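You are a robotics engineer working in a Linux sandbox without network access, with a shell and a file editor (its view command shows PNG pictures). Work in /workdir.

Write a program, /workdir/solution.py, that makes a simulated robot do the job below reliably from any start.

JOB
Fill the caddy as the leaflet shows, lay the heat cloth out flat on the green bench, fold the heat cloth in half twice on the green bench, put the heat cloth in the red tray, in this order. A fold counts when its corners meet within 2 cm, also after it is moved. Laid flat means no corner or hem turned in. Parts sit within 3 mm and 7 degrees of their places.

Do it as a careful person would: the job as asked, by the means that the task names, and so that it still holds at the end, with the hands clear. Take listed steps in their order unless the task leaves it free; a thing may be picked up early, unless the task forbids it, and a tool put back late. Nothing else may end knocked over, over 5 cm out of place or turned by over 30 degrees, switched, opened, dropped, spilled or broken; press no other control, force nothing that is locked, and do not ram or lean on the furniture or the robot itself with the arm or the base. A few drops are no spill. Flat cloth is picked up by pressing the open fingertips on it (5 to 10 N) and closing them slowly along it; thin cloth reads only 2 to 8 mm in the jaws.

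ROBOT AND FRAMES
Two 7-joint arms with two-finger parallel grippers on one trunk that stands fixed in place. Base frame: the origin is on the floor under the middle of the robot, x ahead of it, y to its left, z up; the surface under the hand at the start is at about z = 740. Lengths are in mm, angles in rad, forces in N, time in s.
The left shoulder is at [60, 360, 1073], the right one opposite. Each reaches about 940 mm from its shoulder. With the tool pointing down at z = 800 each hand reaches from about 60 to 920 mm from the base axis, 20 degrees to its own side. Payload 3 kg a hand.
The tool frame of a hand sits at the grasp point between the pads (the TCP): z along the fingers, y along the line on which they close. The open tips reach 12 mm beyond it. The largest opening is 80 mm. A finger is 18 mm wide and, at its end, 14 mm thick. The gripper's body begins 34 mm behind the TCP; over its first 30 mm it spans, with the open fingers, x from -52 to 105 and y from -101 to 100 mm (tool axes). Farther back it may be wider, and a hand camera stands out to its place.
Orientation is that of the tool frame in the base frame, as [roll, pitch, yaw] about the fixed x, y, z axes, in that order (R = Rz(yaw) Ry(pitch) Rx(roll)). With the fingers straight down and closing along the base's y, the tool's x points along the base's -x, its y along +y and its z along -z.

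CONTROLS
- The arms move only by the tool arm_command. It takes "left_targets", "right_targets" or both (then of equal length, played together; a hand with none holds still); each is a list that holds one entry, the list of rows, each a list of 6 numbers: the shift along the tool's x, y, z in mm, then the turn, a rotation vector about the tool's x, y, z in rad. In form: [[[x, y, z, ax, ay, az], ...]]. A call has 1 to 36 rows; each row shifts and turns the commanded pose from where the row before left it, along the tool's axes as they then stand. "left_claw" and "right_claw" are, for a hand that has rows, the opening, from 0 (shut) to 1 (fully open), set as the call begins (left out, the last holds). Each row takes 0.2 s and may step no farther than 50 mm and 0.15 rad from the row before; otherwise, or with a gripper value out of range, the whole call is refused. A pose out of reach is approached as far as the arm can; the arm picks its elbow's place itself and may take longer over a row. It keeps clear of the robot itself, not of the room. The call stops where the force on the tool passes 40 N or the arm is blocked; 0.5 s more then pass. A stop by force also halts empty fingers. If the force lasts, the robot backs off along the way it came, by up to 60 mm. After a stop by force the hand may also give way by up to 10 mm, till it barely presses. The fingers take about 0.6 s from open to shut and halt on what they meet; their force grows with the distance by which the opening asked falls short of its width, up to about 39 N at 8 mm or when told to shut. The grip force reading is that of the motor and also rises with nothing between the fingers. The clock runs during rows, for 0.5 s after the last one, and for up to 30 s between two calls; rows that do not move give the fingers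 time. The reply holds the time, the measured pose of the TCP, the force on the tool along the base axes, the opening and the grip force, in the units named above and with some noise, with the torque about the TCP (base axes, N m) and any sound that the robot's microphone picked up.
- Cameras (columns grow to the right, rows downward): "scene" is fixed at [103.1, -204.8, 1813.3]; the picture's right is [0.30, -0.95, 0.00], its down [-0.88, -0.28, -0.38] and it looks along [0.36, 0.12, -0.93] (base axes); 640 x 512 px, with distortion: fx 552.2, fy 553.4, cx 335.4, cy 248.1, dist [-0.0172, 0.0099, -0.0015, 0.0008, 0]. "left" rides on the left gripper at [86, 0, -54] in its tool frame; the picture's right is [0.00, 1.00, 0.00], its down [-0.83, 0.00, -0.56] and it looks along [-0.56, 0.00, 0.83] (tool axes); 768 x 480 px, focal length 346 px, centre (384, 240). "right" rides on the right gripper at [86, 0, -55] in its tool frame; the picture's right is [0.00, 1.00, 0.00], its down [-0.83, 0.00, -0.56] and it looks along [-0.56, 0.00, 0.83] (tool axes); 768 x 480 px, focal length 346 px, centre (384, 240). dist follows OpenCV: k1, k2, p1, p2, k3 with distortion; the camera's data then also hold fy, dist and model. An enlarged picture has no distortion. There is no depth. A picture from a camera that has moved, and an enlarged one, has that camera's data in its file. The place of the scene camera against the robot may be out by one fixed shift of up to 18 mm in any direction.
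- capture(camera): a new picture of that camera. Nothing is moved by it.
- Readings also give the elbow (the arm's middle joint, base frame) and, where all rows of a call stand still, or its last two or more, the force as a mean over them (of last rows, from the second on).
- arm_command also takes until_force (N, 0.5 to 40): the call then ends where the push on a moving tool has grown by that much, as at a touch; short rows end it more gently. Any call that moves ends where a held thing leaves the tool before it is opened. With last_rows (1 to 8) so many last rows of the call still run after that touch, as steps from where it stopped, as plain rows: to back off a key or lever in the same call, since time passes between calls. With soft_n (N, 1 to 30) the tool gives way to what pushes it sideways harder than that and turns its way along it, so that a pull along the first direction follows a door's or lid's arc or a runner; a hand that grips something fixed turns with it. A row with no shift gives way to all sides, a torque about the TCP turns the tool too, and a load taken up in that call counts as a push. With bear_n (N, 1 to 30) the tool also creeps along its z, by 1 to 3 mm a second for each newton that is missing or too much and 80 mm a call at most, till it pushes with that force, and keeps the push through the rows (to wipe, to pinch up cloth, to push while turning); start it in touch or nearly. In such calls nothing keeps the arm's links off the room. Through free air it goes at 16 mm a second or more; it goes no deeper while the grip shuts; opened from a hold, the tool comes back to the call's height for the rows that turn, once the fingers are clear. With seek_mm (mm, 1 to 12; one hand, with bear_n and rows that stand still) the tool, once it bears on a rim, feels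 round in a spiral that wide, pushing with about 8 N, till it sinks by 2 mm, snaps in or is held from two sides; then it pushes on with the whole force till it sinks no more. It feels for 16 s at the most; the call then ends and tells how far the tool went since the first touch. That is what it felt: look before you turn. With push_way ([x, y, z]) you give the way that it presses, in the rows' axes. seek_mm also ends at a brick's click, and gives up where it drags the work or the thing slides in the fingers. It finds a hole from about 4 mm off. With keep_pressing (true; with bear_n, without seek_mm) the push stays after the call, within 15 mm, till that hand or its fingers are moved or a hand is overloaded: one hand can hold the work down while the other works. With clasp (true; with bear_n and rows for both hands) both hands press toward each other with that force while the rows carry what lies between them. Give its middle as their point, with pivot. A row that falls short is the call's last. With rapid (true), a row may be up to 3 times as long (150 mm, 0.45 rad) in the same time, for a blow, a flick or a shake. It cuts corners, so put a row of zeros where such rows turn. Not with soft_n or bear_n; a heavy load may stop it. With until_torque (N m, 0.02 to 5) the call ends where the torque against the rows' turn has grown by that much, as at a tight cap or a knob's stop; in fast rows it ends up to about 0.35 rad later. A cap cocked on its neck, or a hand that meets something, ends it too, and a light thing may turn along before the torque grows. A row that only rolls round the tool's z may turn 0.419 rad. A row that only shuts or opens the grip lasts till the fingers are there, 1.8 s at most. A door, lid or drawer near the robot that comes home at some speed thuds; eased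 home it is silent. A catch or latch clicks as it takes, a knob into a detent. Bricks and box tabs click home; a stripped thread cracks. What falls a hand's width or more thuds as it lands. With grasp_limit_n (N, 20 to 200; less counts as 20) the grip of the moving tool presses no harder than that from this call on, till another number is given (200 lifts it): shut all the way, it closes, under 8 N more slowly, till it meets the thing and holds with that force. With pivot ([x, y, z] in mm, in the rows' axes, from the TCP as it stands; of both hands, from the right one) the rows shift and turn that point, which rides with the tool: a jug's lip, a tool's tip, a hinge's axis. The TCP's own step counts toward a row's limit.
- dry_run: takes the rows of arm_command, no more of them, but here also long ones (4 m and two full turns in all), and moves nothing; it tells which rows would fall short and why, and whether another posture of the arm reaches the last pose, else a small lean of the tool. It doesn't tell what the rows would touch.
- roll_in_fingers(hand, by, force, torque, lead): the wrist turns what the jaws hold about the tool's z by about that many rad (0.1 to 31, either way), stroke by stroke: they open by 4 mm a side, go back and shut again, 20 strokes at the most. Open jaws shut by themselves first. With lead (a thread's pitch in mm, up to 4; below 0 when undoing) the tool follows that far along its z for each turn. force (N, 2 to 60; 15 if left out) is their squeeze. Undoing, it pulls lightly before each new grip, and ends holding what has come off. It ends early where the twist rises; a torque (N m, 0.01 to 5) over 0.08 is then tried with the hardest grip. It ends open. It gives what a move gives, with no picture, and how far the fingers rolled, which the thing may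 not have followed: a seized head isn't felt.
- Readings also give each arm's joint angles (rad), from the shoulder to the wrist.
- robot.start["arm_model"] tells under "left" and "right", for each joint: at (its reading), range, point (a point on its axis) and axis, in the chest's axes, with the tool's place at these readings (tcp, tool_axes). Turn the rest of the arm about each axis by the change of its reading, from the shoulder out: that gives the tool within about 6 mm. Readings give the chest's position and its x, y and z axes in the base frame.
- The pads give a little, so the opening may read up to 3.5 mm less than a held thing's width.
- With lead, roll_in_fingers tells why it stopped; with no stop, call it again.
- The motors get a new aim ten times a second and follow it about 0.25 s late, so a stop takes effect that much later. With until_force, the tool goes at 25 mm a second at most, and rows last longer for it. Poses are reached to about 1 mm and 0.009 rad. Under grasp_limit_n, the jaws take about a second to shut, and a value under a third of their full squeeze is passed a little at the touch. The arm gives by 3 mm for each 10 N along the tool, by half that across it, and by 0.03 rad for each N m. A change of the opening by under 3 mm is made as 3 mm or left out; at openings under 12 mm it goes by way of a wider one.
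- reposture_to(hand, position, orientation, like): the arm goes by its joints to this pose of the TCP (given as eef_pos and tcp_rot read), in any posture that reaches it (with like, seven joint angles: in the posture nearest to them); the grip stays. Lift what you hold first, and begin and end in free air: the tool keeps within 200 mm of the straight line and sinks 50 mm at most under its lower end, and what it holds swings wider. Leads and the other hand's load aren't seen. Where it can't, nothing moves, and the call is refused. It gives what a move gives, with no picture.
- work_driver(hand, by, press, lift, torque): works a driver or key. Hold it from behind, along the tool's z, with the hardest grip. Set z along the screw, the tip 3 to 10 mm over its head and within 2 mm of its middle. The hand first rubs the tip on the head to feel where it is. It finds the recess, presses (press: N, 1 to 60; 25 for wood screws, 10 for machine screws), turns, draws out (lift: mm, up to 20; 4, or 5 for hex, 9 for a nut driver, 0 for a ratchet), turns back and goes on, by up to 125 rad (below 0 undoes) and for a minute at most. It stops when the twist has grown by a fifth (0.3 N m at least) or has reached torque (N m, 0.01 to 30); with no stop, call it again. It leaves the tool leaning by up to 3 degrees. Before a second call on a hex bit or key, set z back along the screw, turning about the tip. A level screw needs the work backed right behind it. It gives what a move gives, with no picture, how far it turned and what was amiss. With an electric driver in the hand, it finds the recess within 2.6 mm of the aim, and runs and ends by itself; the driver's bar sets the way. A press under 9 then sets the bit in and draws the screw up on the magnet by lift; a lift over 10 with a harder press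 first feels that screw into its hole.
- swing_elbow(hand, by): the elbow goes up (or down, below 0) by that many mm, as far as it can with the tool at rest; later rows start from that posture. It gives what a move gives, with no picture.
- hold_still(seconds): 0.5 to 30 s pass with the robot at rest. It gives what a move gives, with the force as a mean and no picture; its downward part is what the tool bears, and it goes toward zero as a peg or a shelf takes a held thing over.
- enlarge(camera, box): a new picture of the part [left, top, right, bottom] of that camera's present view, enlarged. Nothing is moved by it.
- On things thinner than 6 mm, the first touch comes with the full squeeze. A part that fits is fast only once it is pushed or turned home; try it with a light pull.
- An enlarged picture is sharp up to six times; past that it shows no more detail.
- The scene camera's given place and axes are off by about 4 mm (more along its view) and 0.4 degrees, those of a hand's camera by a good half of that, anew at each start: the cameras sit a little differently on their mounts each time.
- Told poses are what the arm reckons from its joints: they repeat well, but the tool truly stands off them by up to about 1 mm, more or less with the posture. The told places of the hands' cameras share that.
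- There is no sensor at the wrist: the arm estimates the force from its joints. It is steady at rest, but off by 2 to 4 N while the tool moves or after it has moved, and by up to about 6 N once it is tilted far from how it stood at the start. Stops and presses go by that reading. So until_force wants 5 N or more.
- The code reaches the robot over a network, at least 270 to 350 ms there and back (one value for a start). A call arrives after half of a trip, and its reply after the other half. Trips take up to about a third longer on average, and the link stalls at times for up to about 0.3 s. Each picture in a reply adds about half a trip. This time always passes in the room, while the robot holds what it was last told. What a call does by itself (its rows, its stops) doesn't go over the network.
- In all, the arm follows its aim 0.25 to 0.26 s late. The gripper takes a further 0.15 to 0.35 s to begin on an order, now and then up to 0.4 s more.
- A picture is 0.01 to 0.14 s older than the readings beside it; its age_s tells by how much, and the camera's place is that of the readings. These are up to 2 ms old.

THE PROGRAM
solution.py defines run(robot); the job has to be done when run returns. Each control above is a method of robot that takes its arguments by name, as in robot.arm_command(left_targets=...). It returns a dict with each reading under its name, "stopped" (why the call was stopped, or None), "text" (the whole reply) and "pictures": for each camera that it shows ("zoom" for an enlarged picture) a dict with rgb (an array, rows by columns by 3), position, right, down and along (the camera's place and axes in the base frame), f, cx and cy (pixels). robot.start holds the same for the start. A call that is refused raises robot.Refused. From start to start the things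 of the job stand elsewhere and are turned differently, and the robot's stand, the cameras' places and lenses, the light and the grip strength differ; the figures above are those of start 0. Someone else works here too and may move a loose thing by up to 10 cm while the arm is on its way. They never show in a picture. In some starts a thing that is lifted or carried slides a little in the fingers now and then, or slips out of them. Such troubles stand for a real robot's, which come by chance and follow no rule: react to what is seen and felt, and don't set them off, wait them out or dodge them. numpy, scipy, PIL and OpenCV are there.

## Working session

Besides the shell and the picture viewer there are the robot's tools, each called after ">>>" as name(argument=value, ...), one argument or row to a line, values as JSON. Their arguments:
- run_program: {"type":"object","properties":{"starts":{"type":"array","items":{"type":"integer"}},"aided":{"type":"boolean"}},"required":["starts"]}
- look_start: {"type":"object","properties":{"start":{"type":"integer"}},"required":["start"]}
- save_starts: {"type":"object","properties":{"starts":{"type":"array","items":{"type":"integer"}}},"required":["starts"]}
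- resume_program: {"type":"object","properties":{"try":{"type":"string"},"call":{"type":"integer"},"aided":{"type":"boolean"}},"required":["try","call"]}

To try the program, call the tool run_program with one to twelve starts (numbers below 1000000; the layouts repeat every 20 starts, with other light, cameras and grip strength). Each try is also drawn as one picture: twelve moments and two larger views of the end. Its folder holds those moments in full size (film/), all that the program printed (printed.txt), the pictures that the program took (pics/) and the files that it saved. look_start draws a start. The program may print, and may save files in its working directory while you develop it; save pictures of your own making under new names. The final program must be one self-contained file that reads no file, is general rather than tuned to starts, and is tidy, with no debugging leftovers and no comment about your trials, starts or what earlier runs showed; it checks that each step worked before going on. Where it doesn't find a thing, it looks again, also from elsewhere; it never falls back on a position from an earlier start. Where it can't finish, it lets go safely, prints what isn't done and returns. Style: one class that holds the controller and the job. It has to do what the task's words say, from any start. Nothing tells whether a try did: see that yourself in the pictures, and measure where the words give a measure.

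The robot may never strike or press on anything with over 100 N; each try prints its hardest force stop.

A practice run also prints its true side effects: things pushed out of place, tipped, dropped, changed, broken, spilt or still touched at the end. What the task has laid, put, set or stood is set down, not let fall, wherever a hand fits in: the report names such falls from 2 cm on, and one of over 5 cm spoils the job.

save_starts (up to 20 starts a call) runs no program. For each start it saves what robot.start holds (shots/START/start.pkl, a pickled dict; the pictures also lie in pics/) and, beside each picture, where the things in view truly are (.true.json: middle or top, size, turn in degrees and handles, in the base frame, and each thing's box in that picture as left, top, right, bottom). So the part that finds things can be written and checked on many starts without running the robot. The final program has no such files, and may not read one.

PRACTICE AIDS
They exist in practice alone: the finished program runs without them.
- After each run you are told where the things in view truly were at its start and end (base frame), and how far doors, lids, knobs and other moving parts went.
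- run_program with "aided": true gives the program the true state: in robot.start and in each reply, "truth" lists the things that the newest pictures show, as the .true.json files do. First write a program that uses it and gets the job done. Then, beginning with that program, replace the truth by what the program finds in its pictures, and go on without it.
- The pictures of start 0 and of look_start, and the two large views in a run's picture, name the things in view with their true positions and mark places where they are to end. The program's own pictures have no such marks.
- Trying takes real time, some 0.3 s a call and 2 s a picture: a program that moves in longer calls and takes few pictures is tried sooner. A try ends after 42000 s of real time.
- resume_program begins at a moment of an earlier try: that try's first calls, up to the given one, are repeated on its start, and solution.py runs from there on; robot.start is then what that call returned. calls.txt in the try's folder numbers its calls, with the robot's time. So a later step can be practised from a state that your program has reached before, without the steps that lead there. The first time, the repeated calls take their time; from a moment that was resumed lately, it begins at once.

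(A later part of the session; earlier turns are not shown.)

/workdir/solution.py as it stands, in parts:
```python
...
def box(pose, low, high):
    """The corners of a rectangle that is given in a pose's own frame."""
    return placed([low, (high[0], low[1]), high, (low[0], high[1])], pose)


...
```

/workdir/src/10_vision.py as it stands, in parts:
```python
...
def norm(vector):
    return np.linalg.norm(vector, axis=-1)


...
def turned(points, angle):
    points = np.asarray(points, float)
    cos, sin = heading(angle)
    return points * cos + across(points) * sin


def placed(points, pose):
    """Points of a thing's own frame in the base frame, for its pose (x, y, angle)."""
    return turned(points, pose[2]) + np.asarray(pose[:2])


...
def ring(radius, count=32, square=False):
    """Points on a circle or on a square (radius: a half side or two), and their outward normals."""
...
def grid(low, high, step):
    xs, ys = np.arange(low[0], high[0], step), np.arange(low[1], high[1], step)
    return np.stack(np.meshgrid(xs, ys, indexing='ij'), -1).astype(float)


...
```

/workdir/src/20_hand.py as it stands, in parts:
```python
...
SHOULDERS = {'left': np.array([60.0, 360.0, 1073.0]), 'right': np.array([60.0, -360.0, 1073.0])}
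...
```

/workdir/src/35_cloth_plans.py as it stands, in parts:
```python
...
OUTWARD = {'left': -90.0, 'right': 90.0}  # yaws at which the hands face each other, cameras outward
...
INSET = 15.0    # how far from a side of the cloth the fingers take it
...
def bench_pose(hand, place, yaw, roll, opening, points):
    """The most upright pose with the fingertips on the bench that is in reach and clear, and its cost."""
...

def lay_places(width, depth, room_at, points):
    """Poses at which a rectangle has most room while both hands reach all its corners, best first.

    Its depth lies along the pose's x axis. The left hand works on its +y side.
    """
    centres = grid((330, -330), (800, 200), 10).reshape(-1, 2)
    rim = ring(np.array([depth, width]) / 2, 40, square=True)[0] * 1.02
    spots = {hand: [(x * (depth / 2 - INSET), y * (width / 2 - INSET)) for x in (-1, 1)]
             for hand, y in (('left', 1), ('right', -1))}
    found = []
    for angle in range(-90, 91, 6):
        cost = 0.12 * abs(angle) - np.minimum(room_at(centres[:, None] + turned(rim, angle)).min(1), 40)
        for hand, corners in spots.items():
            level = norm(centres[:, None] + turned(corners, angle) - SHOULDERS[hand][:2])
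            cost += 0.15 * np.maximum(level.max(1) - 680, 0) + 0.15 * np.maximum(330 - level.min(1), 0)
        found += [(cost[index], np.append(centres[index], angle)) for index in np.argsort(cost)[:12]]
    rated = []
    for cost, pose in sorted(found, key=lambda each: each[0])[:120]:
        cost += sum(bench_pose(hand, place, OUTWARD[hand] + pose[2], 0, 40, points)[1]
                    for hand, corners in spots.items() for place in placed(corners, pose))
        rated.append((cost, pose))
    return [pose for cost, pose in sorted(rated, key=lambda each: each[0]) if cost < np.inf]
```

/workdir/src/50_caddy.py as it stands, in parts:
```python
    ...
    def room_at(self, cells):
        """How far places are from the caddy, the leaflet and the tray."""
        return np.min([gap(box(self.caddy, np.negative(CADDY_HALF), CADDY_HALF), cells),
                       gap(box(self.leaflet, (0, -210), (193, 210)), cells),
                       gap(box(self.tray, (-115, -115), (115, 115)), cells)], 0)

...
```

View /workdir/v/m.png

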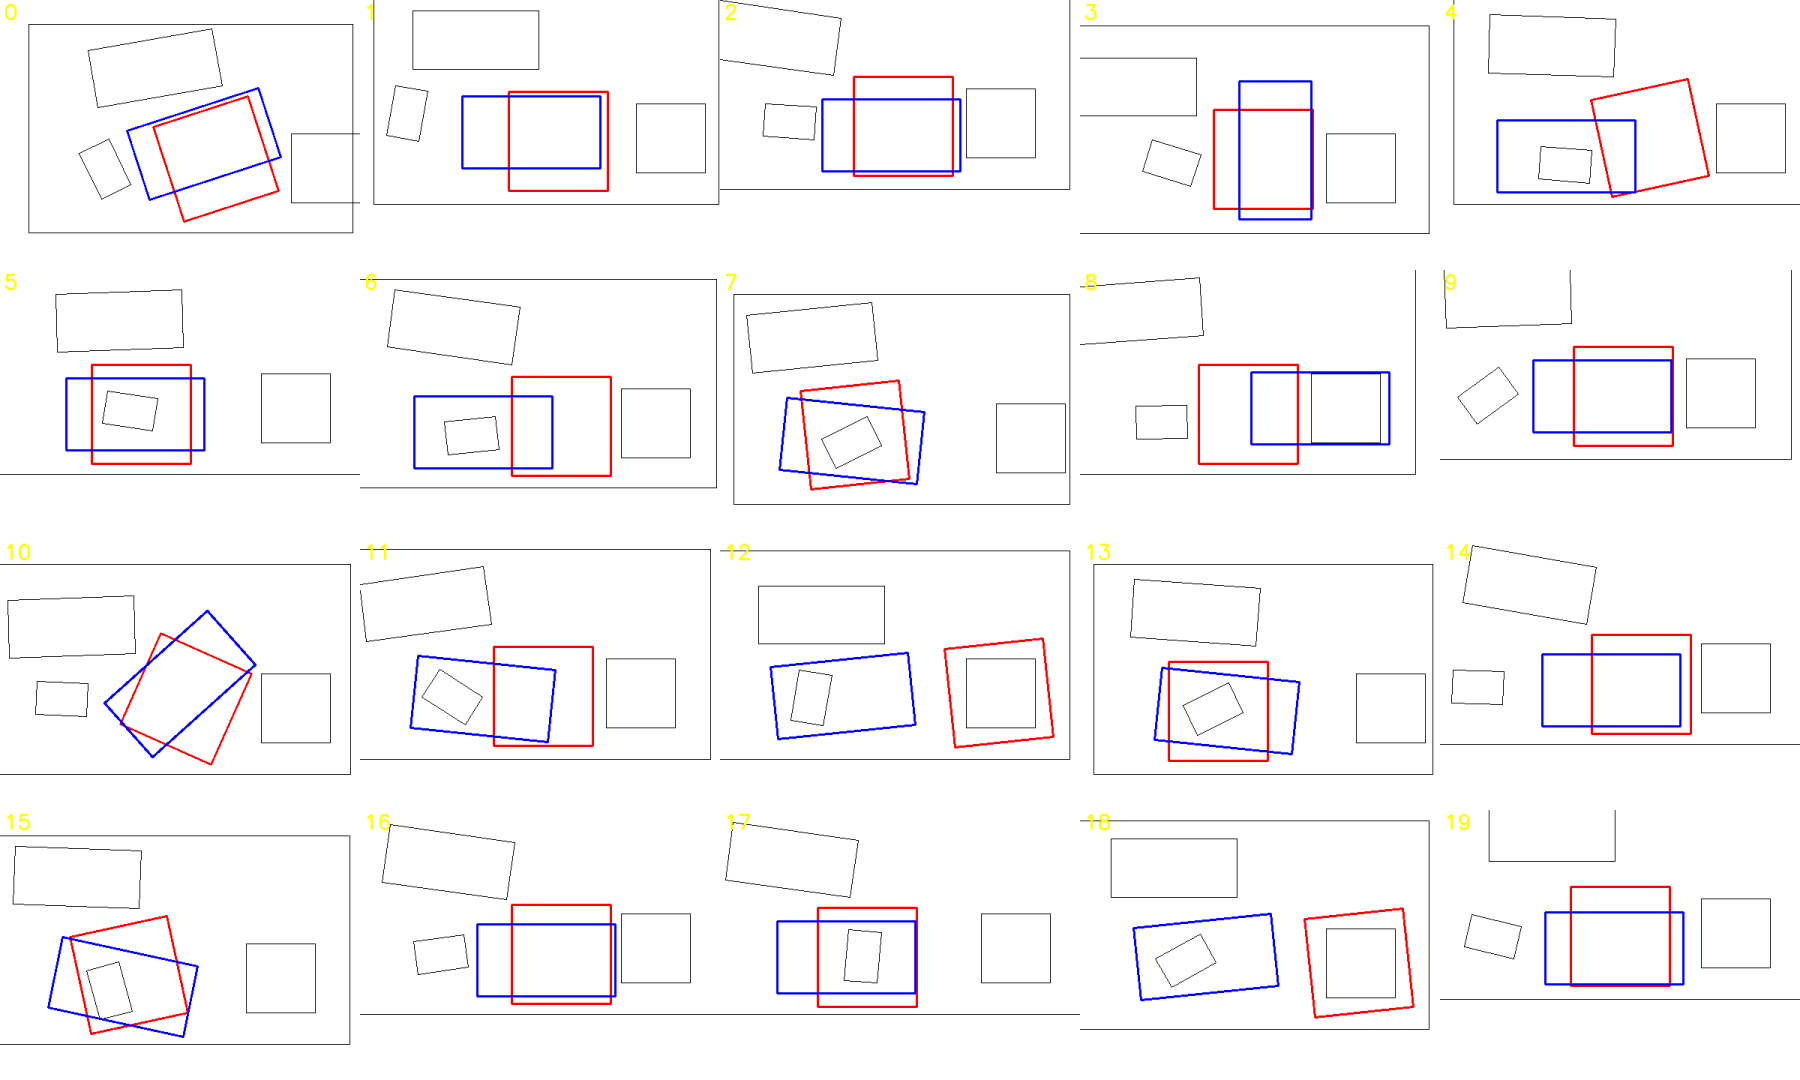

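```bash
cd /workdir && python - <<'EOF'
p='src/35_cloth_plans.py'; s=open(p).read()
s=s.replace("    rim = ring(np.array([depth, width]) / 2, 40, square=True)[0] * 1.02\n","""    half = np.array([depth, width]) / 2
    area = np.vstack([ring(half, 56, square=True)[0], grid((-1, -1), (1.1, 1.1), 0.5).reshape(-1, 2) * half])
""").replace("turned(rim, angle)","turned(area, angle)")
open(p,'w').write(s)
EOF
cp /tmp/a.py dev/tlay.py; python dev/tlay.py
```

```text
0 [ 480. -120.   18.] m42 [0, 0, 0, 0] n53 2.1s [520. -80.  18.] m34 [0, 16, 0, 0] n81 2.7s
1 [530. -10.   0.] m45 [0, 0, 0, 0] n89 2.0s [550.   0.   0.] m90 [0, 0, 0, 0] n85 2.1s
2 [580. -10.   0.] m45 [0, 0, 0, 0] n45 2.1s [550.  30.   0.] m18 [0, 0, 0, 0] n31 2.4s
3 [460. -10.   0.] m36 [0, 8, 0, 0] n97 2.2s [490. -60.  90.] m40 [0, 0, 0, 8] n63 2.0s
4 [ 540. -100.   12.] m24 [0, 0, 0, 0] n60 2.3s [ 620. -150.   78.] m34 [0, 0, 0, 32] n8 2.3s
5 [ 490. -100.    0.] m5 [0, 0, 0, 8] n36 2.7s [500. 110.   0.] m22 [0, 0, 0, 0] n26 2.5s
6 [480. -70.   0.] m35 [0, 32, 0, 0] n81 2.3s [ 570. -100.   84.] m42 [0, 0, 0, 16] n20 2.2s
7 [ 510. -130.    0.] m21 [0, 0, 0, 0] n75 2.3s [ 490. -160.   90.] m40 [0, 0, 0, 0] n90 2.2s
8 [520.  40.   0.] m35 [0, 0, 0, 0] n90 2.1s NONE
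9 [580. -10.   0.] m45 [0, 8, 0, 0] n71 1.9s [580.  50.   0.] m40 [0, 0, 0, 0] n59 2.3s
10 [520. -50. -12.] m36 [0, 0, 0, 0] n92 2.0s [510. -10.  48.] m34 [0, 0, 0, 0] n73 2.4s
11 [470. -20.   0.] m33 [0, 0, 0, 0] n90 2.1s [540. -60.  90.] m40 [0, 0, 0, 16] n23 2.0s
12 [460. -10.  90.] m25 [0, 0, 0, 24] n35 2.4s [560. -50.  60.] m7 [0, 0, 0, 16] n4 2.5s
13 [ 440. -130.   90.] m18 [0, 0, 0, 24] n44 2.3s [ 510. -140.   78.] m40 [0, 0, 0, 0] n74 2.0s
14 [520. -70.   0.] m29 [0, 16, 0, 0] n56 1.8s [530.  40.   0.] m58 [0, 0, 0, 0] n83 1.9s
15 [460.   0.  12.] m17 [8, -8, 0, 0] n51 2.8s [590. -60.  72.] m36 [0, 16, 0, 32] n7 2.2s
16 [520. -80.   0.] m25 [0, 8, 0, 0] n52 2.2s [500. -20.   0.] m20 [0, 8, 0, 0] n36 2.1s
17 [ 510. -100.    0.] m-2 [0, 8, 0, 8] n52 2.6s [ 590. -110.   90.] m40 [0, 0, 0, 24] n68 2.1s
18 [460. -40.   0.] m15 [0, 0, 0, 0] n58 2.4s [550. -50.  66.] m12 [0, -8, 0, 16] n8 2.1s
19 [580.   0.   0.] m45 [0, 0, 0, 0] n64 1.8s [530.  10.   0.] m40 [0, 0, 0, 0] n70 2.2s
```

View /workdir/v/m.png

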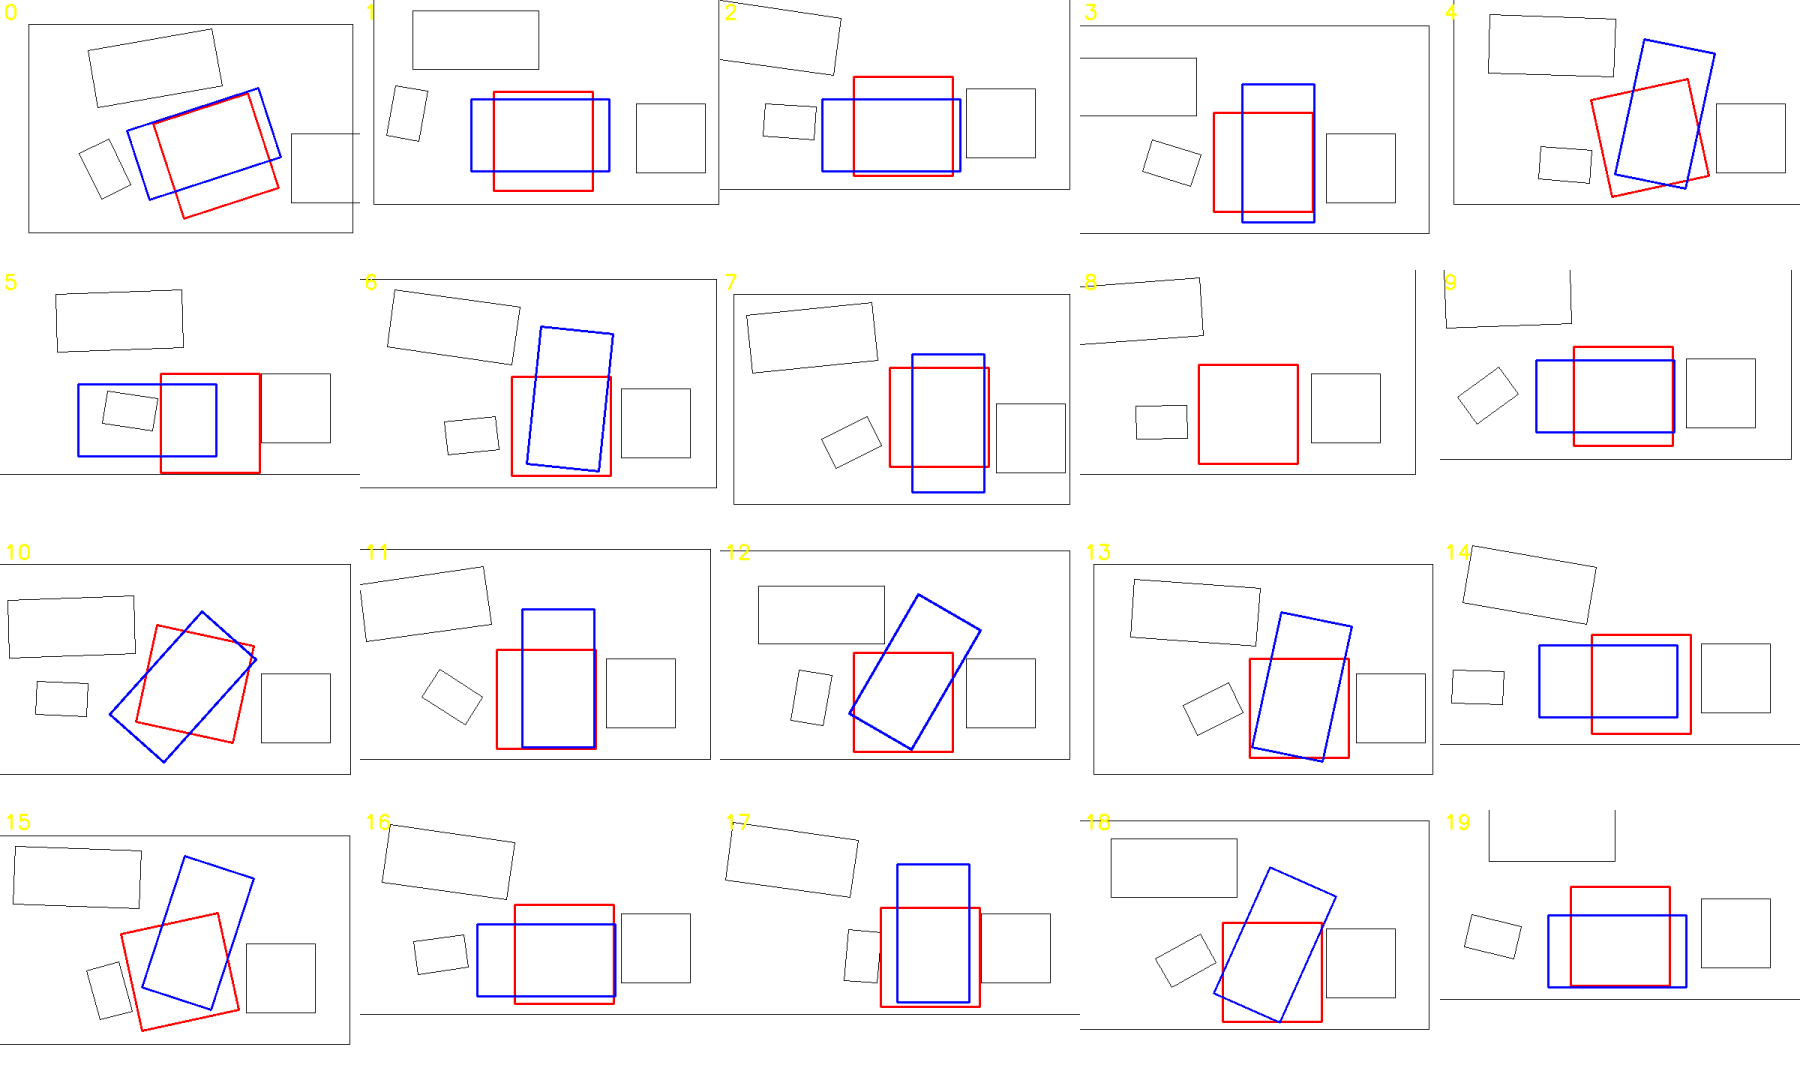

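```bash
cd /workdir && python - <<'EOF'
p='src/35_cloth_plans.py'; s=open(p).read()
a=s.index("def lay_places")
s=s[:a]+'''def work_square(room_at, points):
    """The pose at which the spread cloth has most room while both hands reach its corners, and that room."""
    centres = grid((330, -330), (800, 200), 10).reshape(-1, 2)
    area = np.vstack([ring(1.0, 56, square=True)[0], grid((-1, -1), (1.1, 1.1), 0.4).reshape(-1, 2)]) * CLOTH / 2
    spots = {hand: np.array([(-1, y), (1, y)]) * (CLOTH / 2 - INSET) for hand, y in (('left', 1), ('right', -1))}
    found = []
    for angle in range(-30, 31, 5):
        room = room_at(centres[:, None] + turned(area, angle)).min(1)
        cost = 0.2 * abs(angle) + np.interp(room, (-200, 15, 35, 70), (700, 25, 5, 0))
        for hand, corners in spots.items():
            level = norm(centres[:, None] + turned(corners, angle) - SHOULDERS[hand][:2])
            cost += 0.15 * np.maximum(level.max(1) - 680, 0) + 0.15 * np.maximum(350 - level.min(1), 0)
        found += [(cost[index], np.append(centres[index], angle), room[index]) for index in np.argsort(cost)[:40]]

    def full_cost(candidate):
        cost, pose, _ = candidate
        return cost + sum(min(bench_pose(hand, place, OUTWARD[hand] + pose[2], 0, 40, points)[1], 40)
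                          for hand, corners in spots.items() for place in placed(corners, pose))

    return min(sorted(found, key=lambda candidate: candidate[0])[:200], key=full_cost)[1:]
'''
open(p,'w').write(s)
p='dev/tlay.py'; s=open(p).read()
a=s.index("    out=[]"); b=s.index("    print(s,*out)")
s=s[:a]+'''    out=[]
    for nudge in (0,35):
        B[2]=box(l['tray']-(0,nudge,0),(-115,-115),(115,115)); P,m=work_square(room,pts)
        cv2.polylines(im,[px(box(P,(-165,-165),(165,165)))],True,(255,0,0) if nudge==0 else (0,0,255),2)
        bp=[bench_pose(h,placed((x*150,y*150),P),OUTWARD[h]+P[2],0,40,pts)[0] for h,y in (('left',1),('right',-1)) for x in (-1,1)]
        out.append(f"{P} m{m:.0f} {[None if b is None else int(b[4]) for b in bp]}")
        if m>25: break
'''+s[b:]
open(p,'w').write(s)
EOF
python dev/tlay.py
```

```text
0 [ 480. -120.   20.] m39 [0, 0, 0, -8]
1 [530.  10.   0.] m45 [0, 0, 0, 0]
2 [570.   0.   0.] m35 [0, 0, 0, 0]
3 [550. -20.   0.] m35 [16, 0, 0, 0]
4 [ 540. -100.   10.] m28 [0, 0, 0, 0]
5 [ 490. -100.    0.] m5 [0, 0, 0, 8] [ 500. -110.    0.] m15 [0, 0, 0, 16]
6 [480. -70.   0.] m35 [0, 32, 0, 0]
7 [ 490. -130.    0.] m24 [0, 0, 0, 0] [ 510. -150.    0.] m39 [0, 0, 8, 0]
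8 [520.  40.   0.] m35 [0, 0, 0, 0]
9 [570.   0.   0.] m35 [0, 0, 0, 0]
10 [560. -60.   0.] m42 [0, 8, 0, 0]
11 [510. -20.   0.] m35 [0, 8, 0, 0]
12 [460.  30.   0.] m25 [0, None, 0, 0] [460.  30.   0.] m25 [0, None, 0, 0]
13 [ 450. -140.    0.] m15 [0, 32, 32, 0] [ 450. -160.    0.] m30 [0, 24, 32, 0]
14 [520. -70.   0.] m29 [0, 16, 0, 0]
15 [460.   0.  15.] m18 [0, 0, 0, 0] [470. -10.  15.] m35 [0, -8, 8, 0]
16 [530. -80.   0.] m25 [0, 8, 0, 0] [530. -90.   0.] m36 [0, 8, 0, 0]
17 [ 540. -100.    0.] m-1 [16, 8, 8, 8] [ 540. -120.    0.] m17 [8, 0, 0, 0]
18 [460. -40.   0.] m15 [0, 0, 0, 0] [460. -50.   0.] m25 [0, 0, 0, 8]
19 [570.   0.   0.] m35 [0, 0, 0, 0]
```

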